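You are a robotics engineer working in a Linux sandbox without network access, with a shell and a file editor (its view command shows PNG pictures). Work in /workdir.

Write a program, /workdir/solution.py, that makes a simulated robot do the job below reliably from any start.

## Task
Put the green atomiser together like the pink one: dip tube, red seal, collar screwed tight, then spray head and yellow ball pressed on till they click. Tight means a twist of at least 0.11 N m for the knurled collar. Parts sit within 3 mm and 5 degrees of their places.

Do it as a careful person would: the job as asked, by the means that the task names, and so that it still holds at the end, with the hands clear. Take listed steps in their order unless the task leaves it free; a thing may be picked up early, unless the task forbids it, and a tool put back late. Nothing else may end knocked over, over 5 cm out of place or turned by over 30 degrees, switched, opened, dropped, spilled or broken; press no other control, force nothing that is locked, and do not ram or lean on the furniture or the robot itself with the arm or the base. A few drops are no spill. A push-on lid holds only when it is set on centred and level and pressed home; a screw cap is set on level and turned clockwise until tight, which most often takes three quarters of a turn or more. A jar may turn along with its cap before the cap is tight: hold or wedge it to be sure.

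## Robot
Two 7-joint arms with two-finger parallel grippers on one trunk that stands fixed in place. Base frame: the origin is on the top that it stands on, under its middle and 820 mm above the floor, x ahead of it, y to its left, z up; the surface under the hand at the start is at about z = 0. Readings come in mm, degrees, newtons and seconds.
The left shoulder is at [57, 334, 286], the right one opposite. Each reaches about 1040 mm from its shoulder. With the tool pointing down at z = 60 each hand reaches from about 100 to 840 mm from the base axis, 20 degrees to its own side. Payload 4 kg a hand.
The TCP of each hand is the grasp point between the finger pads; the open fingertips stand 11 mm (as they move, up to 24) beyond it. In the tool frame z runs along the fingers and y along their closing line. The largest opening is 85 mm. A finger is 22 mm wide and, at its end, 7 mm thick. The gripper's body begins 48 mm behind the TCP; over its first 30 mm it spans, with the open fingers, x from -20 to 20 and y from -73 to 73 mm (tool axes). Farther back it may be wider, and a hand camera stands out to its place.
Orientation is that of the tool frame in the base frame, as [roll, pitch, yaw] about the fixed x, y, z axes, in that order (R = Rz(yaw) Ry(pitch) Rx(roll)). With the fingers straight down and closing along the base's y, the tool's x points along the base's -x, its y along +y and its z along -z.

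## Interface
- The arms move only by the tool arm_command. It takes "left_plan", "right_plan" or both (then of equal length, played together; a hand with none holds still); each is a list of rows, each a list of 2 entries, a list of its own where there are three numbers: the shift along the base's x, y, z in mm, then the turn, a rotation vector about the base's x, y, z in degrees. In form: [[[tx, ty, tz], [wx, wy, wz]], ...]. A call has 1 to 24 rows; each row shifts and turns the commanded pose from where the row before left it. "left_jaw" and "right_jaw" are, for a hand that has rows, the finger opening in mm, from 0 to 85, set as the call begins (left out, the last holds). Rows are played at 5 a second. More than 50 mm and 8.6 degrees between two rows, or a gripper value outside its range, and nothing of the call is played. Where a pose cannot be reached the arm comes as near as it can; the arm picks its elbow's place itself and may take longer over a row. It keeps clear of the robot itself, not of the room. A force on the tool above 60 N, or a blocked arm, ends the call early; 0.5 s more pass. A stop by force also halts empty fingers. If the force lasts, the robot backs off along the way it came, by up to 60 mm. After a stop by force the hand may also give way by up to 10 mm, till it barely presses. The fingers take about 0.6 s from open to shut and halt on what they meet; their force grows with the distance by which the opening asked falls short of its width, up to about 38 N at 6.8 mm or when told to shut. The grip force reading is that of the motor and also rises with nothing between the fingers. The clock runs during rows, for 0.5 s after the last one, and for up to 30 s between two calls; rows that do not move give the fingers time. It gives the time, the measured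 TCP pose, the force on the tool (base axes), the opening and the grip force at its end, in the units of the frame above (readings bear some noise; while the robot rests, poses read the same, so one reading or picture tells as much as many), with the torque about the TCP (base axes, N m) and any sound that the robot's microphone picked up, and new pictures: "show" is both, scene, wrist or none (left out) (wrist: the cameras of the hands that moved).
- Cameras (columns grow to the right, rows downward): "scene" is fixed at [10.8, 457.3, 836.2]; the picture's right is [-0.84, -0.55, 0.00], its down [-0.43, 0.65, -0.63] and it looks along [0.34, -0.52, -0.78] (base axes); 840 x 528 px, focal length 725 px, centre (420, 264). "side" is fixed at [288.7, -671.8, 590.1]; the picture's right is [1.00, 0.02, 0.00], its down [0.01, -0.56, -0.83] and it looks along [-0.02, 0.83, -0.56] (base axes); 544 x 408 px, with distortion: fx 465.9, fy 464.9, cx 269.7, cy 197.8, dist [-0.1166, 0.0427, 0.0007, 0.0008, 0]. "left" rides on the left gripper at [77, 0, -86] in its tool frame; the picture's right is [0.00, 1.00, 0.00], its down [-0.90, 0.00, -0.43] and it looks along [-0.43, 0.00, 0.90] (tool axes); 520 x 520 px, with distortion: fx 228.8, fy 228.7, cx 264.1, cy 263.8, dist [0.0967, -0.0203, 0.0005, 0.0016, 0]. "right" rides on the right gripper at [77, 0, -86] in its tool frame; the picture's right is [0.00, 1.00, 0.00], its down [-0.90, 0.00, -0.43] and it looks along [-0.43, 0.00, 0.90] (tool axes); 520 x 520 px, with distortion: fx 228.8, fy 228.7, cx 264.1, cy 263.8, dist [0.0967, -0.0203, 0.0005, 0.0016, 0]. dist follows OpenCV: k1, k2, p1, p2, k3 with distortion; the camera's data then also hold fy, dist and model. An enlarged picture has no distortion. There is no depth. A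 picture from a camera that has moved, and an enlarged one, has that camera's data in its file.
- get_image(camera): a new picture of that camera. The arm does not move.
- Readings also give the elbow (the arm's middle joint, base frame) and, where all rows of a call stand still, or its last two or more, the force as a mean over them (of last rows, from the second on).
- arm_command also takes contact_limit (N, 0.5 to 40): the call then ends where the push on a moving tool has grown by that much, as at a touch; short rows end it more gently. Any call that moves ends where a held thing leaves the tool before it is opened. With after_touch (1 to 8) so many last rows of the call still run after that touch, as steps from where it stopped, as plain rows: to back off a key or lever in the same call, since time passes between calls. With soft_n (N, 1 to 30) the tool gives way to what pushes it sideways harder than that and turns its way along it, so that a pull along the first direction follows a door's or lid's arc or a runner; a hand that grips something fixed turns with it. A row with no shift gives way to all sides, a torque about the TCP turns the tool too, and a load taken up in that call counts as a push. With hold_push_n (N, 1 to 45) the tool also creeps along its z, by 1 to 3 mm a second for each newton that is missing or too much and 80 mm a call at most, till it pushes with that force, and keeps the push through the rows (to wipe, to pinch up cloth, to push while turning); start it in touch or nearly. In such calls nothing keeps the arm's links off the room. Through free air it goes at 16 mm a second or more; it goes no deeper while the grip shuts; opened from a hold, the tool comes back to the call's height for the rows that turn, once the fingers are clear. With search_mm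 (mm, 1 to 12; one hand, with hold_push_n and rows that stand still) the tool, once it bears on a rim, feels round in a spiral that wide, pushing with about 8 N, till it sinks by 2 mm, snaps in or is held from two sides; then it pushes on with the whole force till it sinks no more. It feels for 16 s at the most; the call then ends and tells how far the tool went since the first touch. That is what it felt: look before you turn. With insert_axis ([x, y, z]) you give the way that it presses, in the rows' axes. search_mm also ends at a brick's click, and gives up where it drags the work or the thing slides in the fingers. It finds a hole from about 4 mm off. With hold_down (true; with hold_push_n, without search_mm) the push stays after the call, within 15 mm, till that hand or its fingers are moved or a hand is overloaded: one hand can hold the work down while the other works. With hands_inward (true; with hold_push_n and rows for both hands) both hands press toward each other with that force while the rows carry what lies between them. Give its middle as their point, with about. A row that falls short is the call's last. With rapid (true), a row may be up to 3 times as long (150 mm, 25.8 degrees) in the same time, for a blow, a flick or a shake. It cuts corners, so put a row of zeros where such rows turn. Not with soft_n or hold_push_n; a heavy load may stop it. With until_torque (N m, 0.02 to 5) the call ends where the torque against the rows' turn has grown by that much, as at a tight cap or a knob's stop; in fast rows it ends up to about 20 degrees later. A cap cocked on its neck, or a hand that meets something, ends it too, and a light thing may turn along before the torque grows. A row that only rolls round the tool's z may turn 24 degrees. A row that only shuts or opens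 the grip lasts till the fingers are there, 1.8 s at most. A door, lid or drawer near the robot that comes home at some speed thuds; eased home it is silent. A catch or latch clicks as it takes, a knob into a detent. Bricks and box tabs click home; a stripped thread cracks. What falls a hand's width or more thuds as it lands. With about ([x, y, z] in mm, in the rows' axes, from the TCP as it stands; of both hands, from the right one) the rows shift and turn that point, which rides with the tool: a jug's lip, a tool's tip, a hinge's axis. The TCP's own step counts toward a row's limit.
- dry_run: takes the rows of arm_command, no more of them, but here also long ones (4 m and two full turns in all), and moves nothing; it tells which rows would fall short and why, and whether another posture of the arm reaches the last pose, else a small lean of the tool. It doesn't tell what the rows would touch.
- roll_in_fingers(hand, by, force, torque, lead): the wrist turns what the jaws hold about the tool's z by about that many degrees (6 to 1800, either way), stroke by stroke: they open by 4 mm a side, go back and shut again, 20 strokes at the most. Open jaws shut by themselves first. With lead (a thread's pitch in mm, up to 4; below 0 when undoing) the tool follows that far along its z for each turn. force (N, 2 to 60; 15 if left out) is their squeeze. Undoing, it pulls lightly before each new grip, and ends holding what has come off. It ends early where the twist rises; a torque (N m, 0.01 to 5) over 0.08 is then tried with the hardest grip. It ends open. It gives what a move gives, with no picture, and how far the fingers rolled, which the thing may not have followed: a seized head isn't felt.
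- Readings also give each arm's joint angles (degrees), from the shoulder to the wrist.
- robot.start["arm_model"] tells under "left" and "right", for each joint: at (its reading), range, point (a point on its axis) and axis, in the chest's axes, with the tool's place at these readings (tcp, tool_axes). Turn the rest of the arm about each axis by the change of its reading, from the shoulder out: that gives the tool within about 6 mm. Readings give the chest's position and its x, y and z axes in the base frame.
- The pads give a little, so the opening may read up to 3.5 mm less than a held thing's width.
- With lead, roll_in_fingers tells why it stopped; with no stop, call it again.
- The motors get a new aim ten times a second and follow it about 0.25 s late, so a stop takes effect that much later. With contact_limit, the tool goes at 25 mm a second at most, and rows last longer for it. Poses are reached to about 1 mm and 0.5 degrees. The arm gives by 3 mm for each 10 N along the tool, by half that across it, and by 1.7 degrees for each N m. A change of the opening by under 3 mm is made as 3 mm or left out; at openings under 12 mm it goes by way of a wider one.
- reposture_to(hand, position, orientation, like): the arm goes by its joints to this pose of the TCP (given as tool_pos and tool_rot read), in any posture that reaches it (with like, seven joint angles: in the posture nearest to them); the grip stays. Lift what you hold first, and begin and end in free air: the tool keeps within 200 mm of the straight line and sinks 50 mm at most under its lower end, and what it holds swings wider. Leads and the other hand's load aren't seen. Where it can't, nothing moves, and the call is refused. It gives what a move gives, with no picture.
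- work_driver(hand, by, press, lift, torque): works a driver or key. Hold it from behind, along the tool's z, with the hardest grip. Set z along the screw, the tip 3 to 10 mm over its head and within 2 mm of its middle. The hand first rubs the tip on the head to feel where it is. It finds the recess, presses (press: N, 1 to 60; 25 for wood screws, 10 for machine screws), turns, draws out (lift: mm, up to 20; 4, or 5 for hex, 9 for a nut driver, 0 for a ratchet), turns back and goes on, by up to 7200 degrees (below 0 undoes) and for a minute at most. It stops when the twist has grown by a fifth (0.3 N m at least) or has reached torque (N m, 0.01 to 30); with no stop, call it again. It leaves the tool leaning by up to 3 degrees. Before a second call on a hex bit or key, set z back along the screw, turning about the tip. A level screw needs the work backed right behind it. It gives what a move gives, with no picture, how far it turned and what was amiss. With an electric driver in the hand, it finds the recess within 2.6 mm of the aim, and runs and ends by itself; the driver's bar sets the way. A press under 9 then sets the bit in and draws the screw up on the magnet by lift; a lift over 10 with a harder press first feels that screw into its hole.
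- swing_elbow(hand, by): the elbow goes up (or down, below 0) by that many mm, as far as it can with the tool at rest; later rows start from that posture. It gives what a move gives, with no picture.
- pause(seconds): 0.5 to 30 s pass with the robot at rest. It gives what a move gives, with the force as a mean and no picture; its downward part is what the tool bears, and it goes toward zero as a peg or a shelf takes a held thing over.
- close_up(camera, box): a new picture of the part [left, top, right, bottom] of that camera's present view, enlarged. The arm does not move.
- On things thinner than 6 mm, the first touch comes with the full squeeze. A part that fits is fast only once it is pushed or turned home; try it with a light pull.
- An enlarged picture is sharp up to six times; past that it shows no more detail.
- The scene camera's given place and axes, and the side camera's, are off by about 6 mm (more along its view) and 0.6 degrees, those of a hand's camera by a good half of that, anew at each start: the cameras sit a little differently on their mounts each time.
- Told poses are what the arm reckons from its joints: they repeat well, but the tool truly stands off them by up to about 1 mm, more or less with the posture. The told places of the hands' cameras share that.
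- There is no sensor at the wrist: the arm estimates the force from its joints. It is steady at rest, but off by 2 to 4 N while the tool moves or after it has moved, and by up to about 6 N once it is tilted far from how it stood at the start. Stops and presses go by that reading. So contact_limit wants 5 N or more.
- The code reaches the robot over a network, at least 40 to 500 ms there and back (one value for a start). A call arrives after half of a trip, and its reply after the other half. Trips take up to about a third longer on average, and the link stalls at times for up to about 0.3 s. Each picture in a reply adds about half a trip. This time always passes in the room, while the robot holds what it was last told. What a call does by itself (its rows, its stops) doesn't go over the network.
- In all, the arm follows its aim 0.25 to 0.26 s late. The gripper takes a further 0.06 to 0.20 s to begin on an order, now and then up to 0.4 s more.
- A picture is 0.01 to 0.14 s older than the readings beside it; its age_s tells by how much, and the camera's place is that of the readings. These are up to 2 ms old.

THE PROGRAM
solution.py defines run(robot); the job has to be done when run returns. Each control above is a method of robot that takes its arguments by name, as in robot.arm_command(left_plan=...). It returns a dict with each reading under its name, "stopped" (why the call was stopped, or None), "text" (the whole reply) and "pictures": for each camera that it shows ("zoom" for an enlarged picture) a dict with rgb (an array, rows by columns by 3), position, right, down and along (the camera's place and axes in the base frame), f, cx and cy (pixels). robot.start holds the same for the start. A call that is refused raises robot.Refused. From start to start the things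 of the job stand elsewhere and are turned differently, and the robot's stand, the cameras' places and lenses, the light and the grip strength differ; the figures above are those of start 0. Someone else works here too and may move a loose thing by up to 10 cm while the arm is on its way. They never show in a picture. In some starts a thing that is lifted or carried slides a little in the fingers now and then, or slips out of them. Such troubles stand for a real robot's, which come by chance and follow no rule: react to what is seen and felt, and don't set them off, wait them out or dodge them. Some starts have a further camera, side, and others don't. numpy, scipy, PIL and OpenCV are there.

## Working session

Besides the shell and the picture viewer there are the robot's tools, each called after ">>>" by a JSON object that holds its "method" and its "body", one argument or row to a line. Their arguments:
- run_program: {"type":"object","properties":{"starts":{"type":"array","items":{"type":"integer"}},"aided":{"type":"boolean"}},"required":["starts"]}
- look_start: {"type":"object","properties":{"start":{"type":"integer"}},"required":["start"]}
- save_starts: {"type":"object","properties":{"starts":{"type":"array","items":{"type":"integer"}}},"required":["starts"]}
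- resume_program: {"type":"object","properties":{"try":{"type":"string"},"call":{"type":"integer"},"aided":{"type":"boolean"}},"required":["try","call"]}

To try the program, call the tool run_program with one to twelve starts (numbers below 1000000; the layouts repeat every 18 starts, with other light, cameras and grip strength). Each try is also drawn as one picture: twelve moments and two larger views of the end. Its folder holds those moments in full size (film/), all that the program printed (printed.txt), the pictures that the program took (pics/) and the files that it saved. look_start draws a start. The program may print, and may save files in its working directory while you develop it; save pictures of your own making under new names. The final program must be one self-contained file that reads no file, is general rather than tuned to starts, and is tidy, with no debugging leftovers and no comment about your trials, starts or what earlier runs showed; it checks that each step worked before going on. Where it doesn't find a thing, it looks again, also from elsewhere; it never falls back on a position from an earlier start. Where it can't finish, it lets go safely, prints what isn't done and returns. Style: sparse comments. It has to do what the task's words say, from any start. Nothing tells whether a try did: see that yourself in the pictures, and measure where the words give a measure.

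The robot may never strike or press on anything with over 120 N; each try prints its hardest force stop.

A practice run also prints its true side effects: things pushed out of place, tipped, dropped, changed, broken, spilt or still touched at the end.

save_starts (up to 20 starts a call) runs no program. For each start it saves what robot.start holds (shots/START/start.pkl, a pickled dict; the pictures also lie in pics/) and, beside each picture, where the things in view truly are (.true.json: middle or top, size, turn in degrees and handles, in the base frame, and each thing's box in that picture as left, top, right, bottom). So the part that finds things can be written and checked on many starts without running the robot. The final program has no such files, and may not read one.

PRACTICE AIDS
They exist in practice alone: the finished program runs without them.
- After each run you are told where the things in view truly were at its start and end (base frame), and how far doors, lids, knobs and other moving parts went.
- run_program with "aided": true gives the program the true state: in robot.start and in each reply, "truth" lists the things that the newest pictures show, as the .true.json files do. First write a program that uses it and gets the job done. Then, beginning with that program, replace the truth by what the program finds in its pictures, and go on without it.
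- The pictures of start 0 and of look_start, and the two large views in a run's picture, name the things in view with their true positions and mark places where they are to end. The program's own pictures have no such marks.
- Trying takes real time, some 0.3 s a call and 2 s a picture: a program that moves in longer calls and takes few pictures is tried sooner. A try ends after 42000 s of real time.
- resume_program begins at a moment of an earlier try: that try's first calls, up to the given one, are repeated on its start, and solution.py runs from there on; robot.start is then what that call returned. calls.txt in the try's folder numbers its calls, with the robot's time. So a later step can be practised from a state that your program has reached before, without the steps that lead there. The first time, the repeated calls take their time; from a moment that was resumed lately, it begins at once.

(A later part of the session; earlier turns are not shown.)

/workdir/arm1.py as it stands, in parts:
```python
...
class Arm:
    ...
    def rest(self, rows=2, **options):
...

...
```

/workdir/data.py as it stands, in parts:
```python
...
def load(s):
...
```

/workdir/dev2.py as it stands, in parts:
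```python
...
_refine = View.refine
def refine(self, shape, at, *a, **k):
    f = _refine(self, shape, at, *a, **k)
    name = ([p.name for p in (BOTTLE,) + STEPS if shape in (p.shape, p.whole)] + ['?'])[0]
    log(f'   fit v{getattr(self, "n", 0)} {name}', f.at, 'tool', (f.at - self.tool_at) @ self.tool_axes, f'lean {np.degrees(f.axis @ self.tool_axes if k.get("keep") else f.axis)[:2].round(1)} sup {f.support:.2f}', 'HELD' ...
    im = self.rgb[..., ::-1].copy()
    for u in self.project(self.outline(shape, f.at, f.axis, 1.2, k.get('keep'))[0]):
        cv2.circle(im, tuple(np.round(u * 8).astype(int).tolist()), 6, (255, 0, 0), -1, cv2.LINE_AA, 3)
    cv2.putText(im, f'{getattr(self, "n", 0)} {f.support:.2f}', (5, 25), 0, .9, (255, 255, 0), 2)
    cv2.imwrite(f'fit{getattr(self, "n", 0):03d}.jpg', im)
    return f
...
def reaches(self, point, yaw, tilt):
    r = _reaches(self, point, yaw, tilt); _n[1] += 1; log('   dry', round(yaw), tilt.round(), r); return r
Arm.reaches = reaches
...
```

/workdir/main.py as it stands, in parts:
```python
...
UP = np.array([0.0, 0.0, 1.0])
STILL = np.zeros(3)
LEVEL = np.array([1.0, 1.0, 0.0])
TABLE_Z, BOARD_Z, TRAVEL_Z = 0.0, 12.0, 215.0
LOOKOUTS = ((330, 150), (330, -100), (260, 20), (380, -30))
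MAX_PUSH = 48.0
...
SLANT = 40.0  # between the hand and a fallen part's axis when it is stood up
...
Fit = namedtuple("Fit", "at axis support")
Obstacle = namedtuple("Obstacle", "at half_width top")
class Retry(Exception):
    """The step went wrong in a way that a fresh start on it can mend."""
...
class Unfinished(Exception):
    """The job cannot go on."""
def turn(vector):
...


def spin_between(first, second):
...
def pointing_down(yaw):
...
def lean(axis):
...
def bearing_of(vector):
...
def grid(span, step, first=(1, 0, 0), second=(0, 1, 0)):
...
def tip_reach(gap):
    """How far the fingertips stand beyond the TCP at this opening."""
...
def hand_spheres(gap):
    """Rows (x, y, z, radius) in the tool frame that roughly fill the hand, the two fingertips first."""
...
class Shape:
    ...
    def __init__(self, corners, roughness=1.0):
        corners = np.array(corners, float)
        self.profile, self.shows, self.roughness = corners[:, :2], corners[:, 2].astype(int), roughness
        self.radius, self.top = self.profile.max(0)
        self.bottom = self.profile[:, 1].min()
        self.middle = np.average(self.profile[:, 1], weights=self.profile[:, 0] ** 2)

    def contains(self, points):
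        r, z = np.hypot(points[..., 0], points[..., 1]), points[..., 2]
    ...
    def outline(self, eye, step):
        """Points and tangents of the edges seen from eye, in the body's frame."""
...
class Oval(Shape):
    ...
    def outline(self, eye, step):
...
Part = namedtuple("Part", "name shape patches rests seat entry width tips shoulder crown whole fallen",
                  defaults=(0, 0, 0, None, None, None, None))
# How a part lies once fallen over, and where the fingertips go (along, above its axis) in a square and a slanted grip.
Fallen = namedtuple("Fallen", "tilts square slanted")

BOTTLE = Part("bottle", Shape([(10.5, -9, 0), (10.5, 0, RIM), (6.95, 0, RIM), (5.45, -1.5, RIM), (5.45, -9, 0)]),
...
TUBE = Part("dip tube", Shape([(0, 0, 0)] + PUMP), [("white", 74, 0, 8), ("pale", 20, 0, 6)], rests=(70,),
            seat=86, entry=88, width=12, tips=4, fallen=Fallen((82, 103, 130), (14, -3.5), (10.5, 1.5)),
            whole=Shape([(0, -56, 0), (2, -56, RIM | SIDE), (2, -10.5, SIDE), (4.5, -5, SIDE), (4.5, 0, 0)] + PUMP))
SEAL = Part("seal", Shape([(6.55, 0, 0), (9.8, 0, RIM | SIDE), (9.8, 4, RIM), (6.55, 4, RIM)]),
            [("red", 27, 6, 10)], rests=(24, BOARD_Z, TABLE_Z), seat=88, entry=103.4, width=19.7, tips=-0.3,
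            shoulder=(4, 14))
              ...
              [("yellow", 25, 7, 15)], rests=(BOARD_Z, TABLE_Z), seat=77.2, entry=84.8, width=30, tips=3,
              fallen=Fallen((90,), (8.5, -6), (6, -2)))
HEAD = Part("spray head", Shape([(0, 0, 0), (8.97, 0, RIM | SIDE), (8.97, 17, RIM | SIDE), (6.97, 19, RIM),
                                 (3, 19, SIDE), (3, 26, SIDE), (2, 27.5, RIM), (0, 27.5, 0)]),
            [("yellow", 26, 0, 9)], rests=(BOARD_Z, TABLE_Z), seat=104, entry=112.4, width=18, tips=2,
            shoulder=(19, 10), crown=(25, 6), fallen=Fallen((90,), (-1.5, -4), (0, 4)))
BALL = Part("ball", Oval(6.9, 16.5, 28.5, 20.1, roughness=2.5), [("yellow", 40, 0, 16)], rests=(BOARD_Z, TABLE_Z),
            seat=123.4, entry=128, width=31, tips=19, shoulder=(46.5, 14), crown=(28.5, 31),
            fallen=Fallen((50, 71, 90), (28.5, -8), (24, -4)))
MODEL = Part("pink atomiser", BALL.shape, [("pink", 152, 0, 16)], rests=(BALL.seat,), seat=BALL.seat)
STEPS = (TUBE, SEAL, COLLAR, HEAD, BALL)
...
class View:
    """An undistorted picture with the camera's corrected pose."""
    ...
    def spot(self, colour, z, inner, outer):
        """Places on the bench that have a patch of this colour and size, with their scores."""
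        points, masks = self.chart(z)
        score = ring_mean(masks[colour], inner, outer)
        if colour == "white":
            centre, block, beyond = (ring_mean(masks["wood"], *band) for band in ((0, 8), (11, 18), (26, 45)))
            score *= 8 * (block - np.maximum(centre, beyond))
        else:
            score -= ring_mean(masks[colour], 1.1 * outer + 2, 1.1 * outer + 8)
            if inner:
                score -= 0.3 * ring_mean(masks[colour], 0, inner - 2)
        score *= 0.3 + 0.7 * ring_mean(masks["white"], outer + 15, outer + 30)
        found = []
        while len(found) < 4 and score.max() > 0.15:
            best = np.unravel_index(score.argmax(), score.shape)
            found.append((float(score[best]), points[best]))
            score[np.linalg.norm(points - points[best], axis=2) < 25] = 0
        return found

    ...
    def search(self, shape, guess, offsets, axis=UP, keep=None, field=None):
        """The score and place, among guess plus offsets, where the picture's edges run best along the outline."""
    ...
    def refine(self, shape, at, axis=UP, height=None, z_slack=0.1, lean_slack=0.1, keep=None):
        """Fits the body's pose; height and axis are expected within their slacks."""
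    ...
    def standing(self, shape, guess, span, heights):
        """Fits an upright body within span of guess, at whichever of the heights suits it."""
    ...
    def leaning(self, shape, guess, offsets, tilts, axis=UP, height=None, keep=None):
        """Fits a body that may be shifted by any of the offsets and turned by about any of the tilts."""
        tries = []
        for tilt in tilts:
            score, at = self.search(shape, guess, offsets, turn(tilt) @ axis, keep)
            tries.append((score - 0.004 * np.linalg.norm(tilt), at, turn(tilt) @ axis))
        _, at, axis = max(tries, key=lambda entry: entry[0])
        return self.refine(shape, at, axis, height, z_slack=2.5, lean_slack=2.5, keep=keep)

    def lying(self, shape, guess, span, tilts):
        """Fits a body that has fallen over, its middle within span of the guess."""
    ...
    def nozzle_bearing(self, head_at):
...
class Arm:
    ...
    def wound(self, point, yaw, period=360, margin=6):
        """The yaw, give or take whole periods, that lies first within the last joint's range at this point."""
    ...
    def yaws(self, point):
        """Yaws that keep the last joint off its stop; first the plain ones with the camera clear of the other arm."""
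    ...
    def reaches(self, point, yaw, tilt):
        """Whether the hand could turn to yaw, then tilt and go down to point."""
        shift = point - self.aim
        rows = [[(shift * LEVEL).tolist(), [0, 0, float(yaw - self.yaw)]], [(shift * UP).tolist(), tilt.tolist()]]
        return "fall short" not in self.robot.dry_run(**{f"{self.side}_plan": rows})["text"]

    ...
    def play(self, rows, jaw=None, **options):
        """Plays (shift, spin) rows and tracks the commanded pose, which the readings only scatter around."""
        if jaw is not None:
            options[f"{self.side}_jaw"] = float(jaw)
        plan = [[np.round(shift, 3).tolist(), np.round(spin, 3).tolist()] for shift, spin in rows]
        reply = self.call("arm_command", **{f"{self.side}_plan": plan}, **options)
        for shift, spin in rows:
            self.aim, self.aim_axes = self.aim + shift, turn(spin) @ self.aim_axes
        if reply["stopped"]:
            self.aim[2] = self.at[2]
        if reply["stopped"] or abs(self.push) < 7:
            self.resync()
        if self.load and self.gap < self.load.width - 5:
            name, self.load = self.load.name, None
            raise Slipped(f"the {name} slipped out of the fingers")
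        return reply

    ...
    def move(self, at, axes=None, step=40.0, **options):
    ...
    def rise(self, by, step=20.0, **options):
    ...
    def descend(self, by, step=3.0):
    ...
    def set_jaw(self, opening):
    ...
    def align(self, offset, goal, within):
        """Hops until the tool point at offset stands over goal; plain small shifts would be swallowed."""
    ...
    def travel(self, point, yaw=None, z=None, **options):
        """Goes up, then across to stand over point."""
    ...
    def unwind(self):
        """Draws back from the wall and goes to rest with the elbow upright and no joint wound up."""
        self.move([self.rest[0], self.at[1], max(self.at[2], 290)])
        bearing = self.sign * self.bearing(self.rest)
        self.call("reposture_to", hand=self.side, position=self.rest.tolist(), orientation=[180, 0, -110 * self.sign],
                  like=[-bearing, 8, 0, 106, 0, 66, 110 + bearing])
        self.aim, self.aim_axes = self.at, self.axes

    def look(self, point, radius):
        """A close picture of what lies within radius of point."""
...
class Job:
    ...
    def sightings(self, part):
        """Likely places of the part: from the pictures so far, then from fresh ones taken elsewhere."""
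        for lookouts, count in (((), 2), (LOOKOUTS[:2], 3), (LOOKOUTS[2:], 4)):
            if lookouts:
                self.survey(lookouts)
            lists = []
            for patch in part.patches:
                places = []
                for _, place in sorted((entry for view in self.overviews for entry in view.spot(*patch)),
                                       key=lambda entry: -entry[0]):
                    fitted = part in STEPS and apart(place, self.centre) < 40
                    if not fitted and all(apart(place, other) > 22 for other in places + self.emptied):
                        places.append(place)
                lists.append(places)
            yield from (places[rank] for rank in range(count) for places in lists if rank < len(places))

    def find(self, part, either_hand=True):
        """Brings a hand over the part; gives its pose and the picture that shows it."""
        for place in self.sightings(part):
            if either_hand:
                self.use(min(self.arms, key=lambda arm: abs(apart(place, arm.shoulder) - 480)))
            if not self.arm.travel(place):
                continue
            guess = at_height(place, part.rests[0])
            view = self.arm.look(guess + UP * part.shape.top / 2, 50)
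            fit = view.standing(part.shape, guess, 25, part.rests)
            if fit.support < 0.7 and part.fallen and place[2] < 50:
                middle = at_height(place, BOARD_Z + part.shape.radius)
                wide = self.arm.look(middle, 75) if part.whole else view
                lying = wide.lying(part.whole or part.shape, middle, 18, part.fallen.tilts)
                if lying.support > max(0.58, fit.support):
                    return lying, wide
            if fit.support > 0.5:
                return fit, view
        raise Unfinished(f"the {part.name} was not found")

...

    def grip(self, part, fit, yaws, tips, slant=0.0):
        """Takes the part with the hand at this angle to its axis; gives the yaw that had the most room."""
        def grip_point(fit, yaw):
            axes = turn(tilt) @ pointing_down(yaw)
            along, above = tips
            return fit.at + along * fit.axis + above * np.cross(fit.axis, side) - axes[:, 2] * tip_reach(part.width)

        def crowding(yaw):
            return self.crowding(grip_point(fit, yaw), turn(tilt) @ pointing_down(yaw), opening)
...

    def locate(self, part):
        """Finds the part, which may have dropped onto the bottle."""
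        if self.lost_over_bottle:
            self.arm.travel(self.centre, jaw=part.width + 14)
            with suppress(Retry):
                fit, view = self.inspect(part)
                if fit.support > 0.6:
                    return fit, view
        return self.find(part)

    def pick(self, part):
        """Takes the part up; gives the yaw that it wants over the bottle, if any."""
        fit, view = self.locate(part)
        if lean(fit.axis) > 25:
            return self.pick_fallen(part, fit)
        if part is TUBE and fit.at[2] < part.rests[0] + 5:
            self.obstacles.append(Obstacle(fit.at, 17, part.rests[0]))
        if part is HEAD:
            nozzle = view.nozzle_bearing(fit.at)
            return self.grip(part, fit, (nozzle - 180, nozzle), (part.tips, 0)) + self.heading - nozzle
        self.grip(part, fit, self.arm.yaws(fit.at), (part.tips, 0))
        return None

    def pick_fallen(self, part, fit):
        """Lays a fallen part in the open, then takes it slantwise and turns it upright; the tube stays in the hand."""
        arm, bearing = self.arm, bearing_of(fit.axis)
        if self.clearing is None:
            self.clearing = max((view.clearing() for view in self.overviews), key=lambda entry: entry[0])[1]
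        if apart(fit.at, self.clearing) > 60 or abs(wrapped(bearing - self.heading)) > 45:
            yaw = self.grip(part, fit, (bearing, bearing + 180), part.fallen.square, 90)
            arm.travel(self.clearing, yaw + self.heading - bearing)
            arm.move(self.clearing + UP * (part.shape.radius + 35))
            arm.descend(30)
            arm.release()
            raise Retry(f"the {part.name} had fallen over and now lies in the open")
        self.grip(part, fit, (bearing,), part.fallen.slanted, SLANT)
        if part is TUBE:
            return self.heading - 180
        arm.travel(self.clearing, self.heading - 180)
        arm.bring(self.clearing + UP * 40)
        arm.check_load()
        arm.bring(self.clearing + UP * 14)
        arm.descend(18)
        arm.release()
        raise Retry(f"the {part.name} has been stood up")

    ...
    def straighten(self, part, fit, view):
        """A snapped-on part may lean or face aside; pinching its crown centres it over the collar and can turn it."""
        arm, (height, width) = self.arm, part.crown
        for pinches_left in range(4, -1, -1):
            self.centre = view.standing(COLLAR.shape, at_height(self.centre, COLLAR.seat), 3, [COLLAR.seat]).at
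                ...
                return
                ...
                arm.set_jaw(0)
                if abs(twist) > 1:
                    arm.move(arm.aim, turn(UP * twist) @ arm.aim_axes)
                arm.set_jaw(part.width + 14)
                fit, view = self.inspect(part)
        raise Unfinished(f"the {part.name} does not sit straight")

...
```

View /workdir/v/a.png

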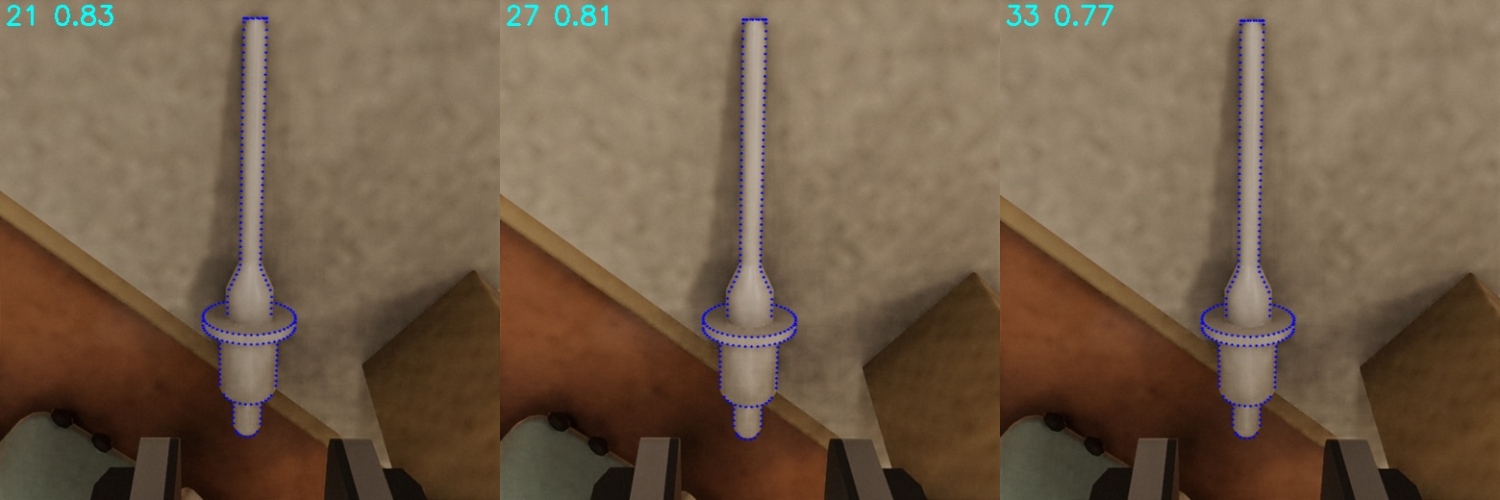

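```bash
cd /workdir && python3 - <<'E'
s=open('main.py').read()
def rep(a,b,n=1):
    global s
    assert s.count(a)==n,(a,s.count(a))
    s=s.replace(a,b)
rep('''LOOKOUTS = ((330, 150), (330, -100), (260, 20), (380, -30))''','''LOOKOUTS = ((330, 150), (330, -100), (260, -210), (280, 20), (260, 250))''')
rep('''        self.middle = np.average(self.profile[:, 1], weights=self.profile[:, 0] ** 2)
''','''        self.middle = np.average(self.profile[:, 1], weights=self.profile[:, 0] ** 2)
        self.enough = 0.35 + 0.17 * roughness  # the support that a fit needs to count as a find
''')
rep('''# How a part lies once fallen over, and where the fingertips go (along, above its axis) in a square and a slanted grip.
Fallen = namedtuple("Fallen", "tilts square slanted")
''','''# Where the fingertips go, along and above the part's axis, and its width there.
Pinch = namedtuple("Pinch", "along above width")
# How a part lies once fallen over, the pinches for a hand square to it and the one for a slanted hand.
Fallen = namedtuple("Fallen", "tilts square slanted")
''')
rep('''            seat=86, entry=88, width=12, tips=4, fallen=Fallen((82, 103, 130), (14, -3.5), (10.5, 1.5)),
''','''            seat=86, entry=88, width=12, tips=4,
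            fallen=Fallen((82, 103, 130), [Pinch(14, -3.5, 12), Pinch(-24, -2.5, 4), Pinch(-44, -2, 4)],
                          Pinch(10.5, 1.5, 12)),
''')
rep('''fallen=Fallen((90,), (8.5, -6), (6, -2)))''','''fallen=Fallen((90,), [Pinch(8.5, -6, 30)], Pinch(6, -2, 30)))''')
rep('''            shoulder=(19, 10), crown=(25, 6), fallen=Fallen((90,), (-1.5, -4), (0, 4)))''','''            shoulder=(19, 10), crown=(25, 6), fallen=Fallen((90,), [Pinch(-1.5, -4, 18)], Pinch(0, 4, 18)))''')
rep('''entry=128, width=31''','''entry=128.5, width=31''')
rep('''fallen=Fallen((50, 71, 90), (28.5, -8), (24, -4)))''','''fallen=Fallen((50, 71, 90), [Pinch(28.5, -8, 31)], Pinch(24, -4, 31)))''')
rep('''MODEL = Part("pink atomiser", BALL.shape, [("pink", 152, 0, 16)], rests=(BALL.seat,), seat=BALL.seat)''',
'''MODEL = Part("pink atomiser", BALL.shape, [("pink", 152, 0, 16), ("pink", 55, 0, 28)], rests=(BALL.seat,),
             seat=BALL.seat)''')
rep('''while len(found) < 4 and''','''while len(found) < 6 and''')
rep('''        tries = []
        for tilt in tilts:
            score, at = self.search(shape, guess, offsets, turn(tilt) @ axis, keep)
            tries.append((score - 0.004 * np.linalg.norm(tilt), at, turn(tilt) @ axis))
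        _, at, axis = max(tries, key=lambda entry: entry[0])
        return self.refine(shape, at, axis, height, z_slack=2.5, lean_slack=2.5, keep=keep)
''','''        def evidence(fit):
            return (fit.support - 0.5) * len(self.outline(shape, fit.at, fit.axis, 0.7, keep)[0])

        sizes = np.linalg.norm(tilts, axis=1)
        axes = [turn(tilt) @ axis for tilt in tilts]
        scores, places = zip(*(self.search(shape, guess, offsets, axis, keep) for axis in axes))
        return max((self.refine(shape, places[n], axes[n], height, z_slack=2.5, lean_slack=2.5, keep=keep)
                    for n in {sizes.argmin(), np.argmax(scores - 0.004 * sizes)}), key=evidence)
''')
rep('''        self.move([self.rest[0], self.at[1], max(self.at[2], 290)])
''','''        self.move([self.rest[0], self.at[1], max(self.at[2], 290)])
        self.move(self.rest)
''')
rep('''(((), 2), (LOOKOUTS[:2], 3), (LOOKOUTS[2:], 4))''','''(((), 2), (LOOKOUTS[:2], 4), (LOOKOUTS[2:], 12))''')
rep('''            if fit.support < 0.7 and part.fallen and place[2] < 50:''','''            if fit.support < part.shape.enough + 0.17 and part.fallen and place[2] < 50:''')
rep('''                if lying.support > max(0.58, fit.support):
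                    return lying, wide
            if fit.support > 0.5:''','''                if lying.support > max(part.shape.enough + 0.06, fit.support):
                    return lying, wide
            if fit.support > part.shape.enough:''')
a=s.index('    def grip(self, part, fit, yaws'); b=s.index('    def locate(self')
s=s[:a]+'''    def grip(self, part, fit, yaws, pinches, slant=0.0):
        """Takes the part with the hand at this angle to its axis, in the roomiest of the ways; gives the yaw."""
        def grip_point(fit, yaw, pinch):
            tips = fit.at + pinch.along * fit.axis + pinch.above * np.cross(fit.axis, side)
            return tips - (tilt @ pointing_down(yaw))[:, 2] * tip_reach(pinch.width)

        def crowding(yaw, pinch):
            return self.crowding(grip_point(fit, yaw, pinch), tilt @ pointing_down(yaw), pinch.width + 14)

        arm, shape = self.arm, part.whole if slant and part.whole else part.shape
        side = turn(UP * bearing_of(fit.axis))[:, 1]
        tilt = turn(side * (lean(fit.axis) - slant) if slant else STILL)
        ways = [(arm.wound(fit.at, yaw), pinch) for pinch in pinches for yaw in yaws]
        for yaw, pinch in sorted(ways, key=lambda way: round(crowding(*way) / 2)):
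            goal, opening = grip_point(fit, yaw, pinch), pinch.width + 14
            if arm.reaches(goal, yaw, tilt):
                break
        else:
            raise Unfinished(f"the {part.name} is out of reach")
        arm.travel(goal, yaw, jaw=opening)
        if slant:
            arm.move(arm.aim, tilt @ pointing_down(yaw))
        arm.move(goal + UP * (shape.top - part.tips + 10), **({"contact_limit": 7} if crowding(yaw, pinch) else {}))
        view = arm.look(fit.at + fit.axis * (shape.top + shape.bottom) / 2, 32 - shape.bottom / 3)
        if lean(fit.axis) < 1:
            fit = view.standing(shape, fit.at, 6, part.rests if fit.at[2] < 50 else fit.at[2:])
        else:
            fit = view.leaning(shape, fit.at, grid(4, 0.3), grid(2, 2), fit.axis)
        if fit.support < 0.45:
            raise Retry(f"the {part.name} is no longer where it was")
        goal = grip_point(fit, yaw, pinch)
        arm.align(STILL, goal, 0.5)
        arm.descend(arm.at[2] - goal[2], step=5)
        if arm.at[2] > goal[2] + (4.5 if part is BALL else 2.5):
            for finger in arm.at + hand_spheres(opening)[:2, :3] @ arm.axes.T:
                self.obstacles.append(Obstacle(finger, 6, finger[2] + 5))
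            raise Retry(f"the fingers met something beside the {part.name}")
        arm.set_jaw(0)
        if abs(arm.gap - pinch.width) > min(3, pinch.width / 2):
            arm.set_jaw(opening)
            raise Retry(f"the fingers did not close on the {part.name}")
        in_plane = arm.axes * [1, 0, 1]
        arm.load = part._replace(width=pinch.width)
        arm.hold = Fit((fit.at - arm.at) @ in_plane, fit.axis @ in_plane, 1.0)
        self.taken_from = arm.at, yaw
        self.emptied.append(fit.at)
        arm.rise(20 if slant else 20 - (part.whole or part.shape).bottom, step=10)
        return yaw

'''+s[b:]
rep('''        if self.load and self.gap < self.load.width - 5:''','''        if self.load and self.gap < max(self.load.width - 5, self.load.width / 2):''')
rep('''[(shift * UP).tolist(), tilt.tolist()]]''','''
                [(shift * UP).tolist(), spin_between(np.eye(3), tilt).tolist()]]''')
rep('''[0, 0, float(yaw - self.yaw)]], \n''','''[0, 0, float(yaw - self.yaw)]],\n''')
rep('''        if part is HEAD:
            nozzle = view.nozzle_bearing(fit.at)
            return self.grip(part, fit, (nozzle - 180, nozzle), (part.tips, 0)) + self.heading - nozzle
        self.grip(part, fit, self.arm.yaws(fit.at), (part.tips, 0))
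''','''        pinches = [Pinch(part.tips, 0, part.width)]
        if part is HEAD:
            nozzle = view.nozzle_bearing(fit.at)
            return self.grip(part, fit, (nozzle - 180, nozzle), pinches) + self.heading - nozzle
        self.grip(part, fit, self.arm.yaws(fit.at), pinches)
''')
rep('''(bearing,), part.fallen.slanted, SLANT)''','''(bearing,), [part.fallen.slanted], SLANT)''')
rep('''            arm.travel(self.clearing, yaw + self.heading - bearing)
            arm.move(self.clearing + UP * (part.shape.radius + 35))
''','''            arm.travel(self.clearing, yaw + self.heading - bearing)
            arm.move(self.clearing + UP * (part.shape.radius + 35) - arm.axes @ arm.hold.at * LEVEL)
''')
rep('''                if abs(twist) > 1:
                    arm.move(arm.aim, turn(UP * twist) @ arm.aim_axes)
''','''                if abs(twist) > 1:
                    play = 3 * np.sign(twist)  # of the bottle in its nest
                    for spin in (twist + play, -play):
                        arm.move(arm.aim, turn(UP * spin) @ arm.aim_axes)
''')
open('main.py','w').write(s)
d=open('dev2.py').read()
d=d.replace("tilt.round(), r)","round(lean(tilt[:, 2])), r)")
d+='''_leaning = View.leaning
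def leaning(self, shape, guess, offsets, tilts, axis=UP, height=None, keep=None):
    saved = View.refine; View.refine = _refine
    try: f = _leaning(self, shape, guess, offsets, tilts, axis, height, keep)
    finally: View.refine = saved
    report(self, shape, f, dict(keep=keep, z_slack=2.5)); return f
View.leaning = leaning
'''
d=d.replace('''    f = _refine(self, shape, at, *a, **k)
    name''','''    f = _refine(self, shape, at, *a, **k)
    return report(self, shape, f, k)
def report(self, shape, f, k):
    name''')
open('dev2.py','w').write(d)
E
awk 'length>120' main.py; python3 -m pyflakes main.py 2>/dev/null; python3 t_ly.py 2>&1 | tail -20 | cut -c1-150
```

```text
4 dip tube true [266. 106.  19.] 82 -83.0 fit [265.9 106.   18.2] 82 b-179 sup 0.78 stand 0.21 10.0s
0 dip tube true [320.  97.  19.] 82 -119.0 fit [320.7  96.5  18.9] 85 b149 sup 0.74 stand 0.12 10.4s
6 dip tube true [331. 131.  19.] 82 -29.0 fit [330.8 131.4  19.2] 83 b-85 sup 0.81 stand 0.10 9.5s
1 dip tube true [391. 123.  30.] 133 -98.0 fit [392.1 123.4  28.3] 135 b-1 sup 0.65 stand 0.24 9.4s
7 dip tube true [390. 101.  56.] 0 -102.0 fit [417.6  63.4  16.3] 91 b78 sup 0.52 stand 0.78 9.6s
3 dip tube true [300. 110.  25.] 103 -88.0 fit [300.6 110.   24.6] 103 b-175 sup 0.78 stand 0.20 9.4s
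4 spray head true [ 318. -117.   19.] 90 83.0 fit [ 318.7 -113.6   20.2] 90 b-8 sup 0.86 stand 0.34 2.4s
0 spray head true [ 312. -162.   19.] 90 85.0 fit [ 312.2 -159.3   19.9] 90 b-5 sup 0.84 stand 0.31 2.5s
1 spray head true [351. -89.  19.] 90 69.0 fit [349.7 -92.2  20.4] 90 b-21 sup 0.73 stand 0.33 2.6s
6 spray head true [341. -92.  19.] 90 -169.0 fit [337.7 -93.   19.1] 92 b100 sup 0.85 stand 0.28 2.7s
7 spray head true [ 298. -163.   25.] 90 -92.0 fit [ 298.8 -162.5   20.5] 90 b-2 sup 0.88 stand 0.49 2.3s
3 spray head true [ 353. -106.   19.] 90 99.0 fit [ 353.9 -110.1   21. ] 90 b9 sup 0.88 stand 0.34 2.5s
0 ball true [145. -98.  14.] 71 100.0 fit [145.8 -98.9  10.5] 72 b52 sup 0.98 stand 0.51 4.3s
4 ball true [ 162. -178.   14.] 71 21.0 fit [ 161.8 -178.2   13.9] 65 b-28 sup 0.96 stand 0.50 4.4s
1 ball true [ 149. -136.   15.] 71 52.0 fit [ 149.  -136.    14.6] 66 b-61 sup 0.97 stand 0.51 4.4s
6 ball true [178. -85.  21.] 46 -64.0 fit [177.8 -84.8  21.3] 46 b-14 sup 1.00 stand 0.62 4.5s
3 ball true [ 203. -149.   14.] 71 -48.0 fit [ 204.  -148.2   14.1] 65 b1 sup 0.96 stand 0.51 4.4s
7 ball true [ 206. -229.   27.] 90 -81.0 fit [ 206.  -228.    25.7] 94 b-171 sup 0.97 stand 0.66 4.4s
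```

```bash
cd /workdir && cat main.py dev2.py > solution.py && sed -i 's/"truly".*//' /dev/null
```

```text
sed: couldn't edit /dev/null: not a regular file
```

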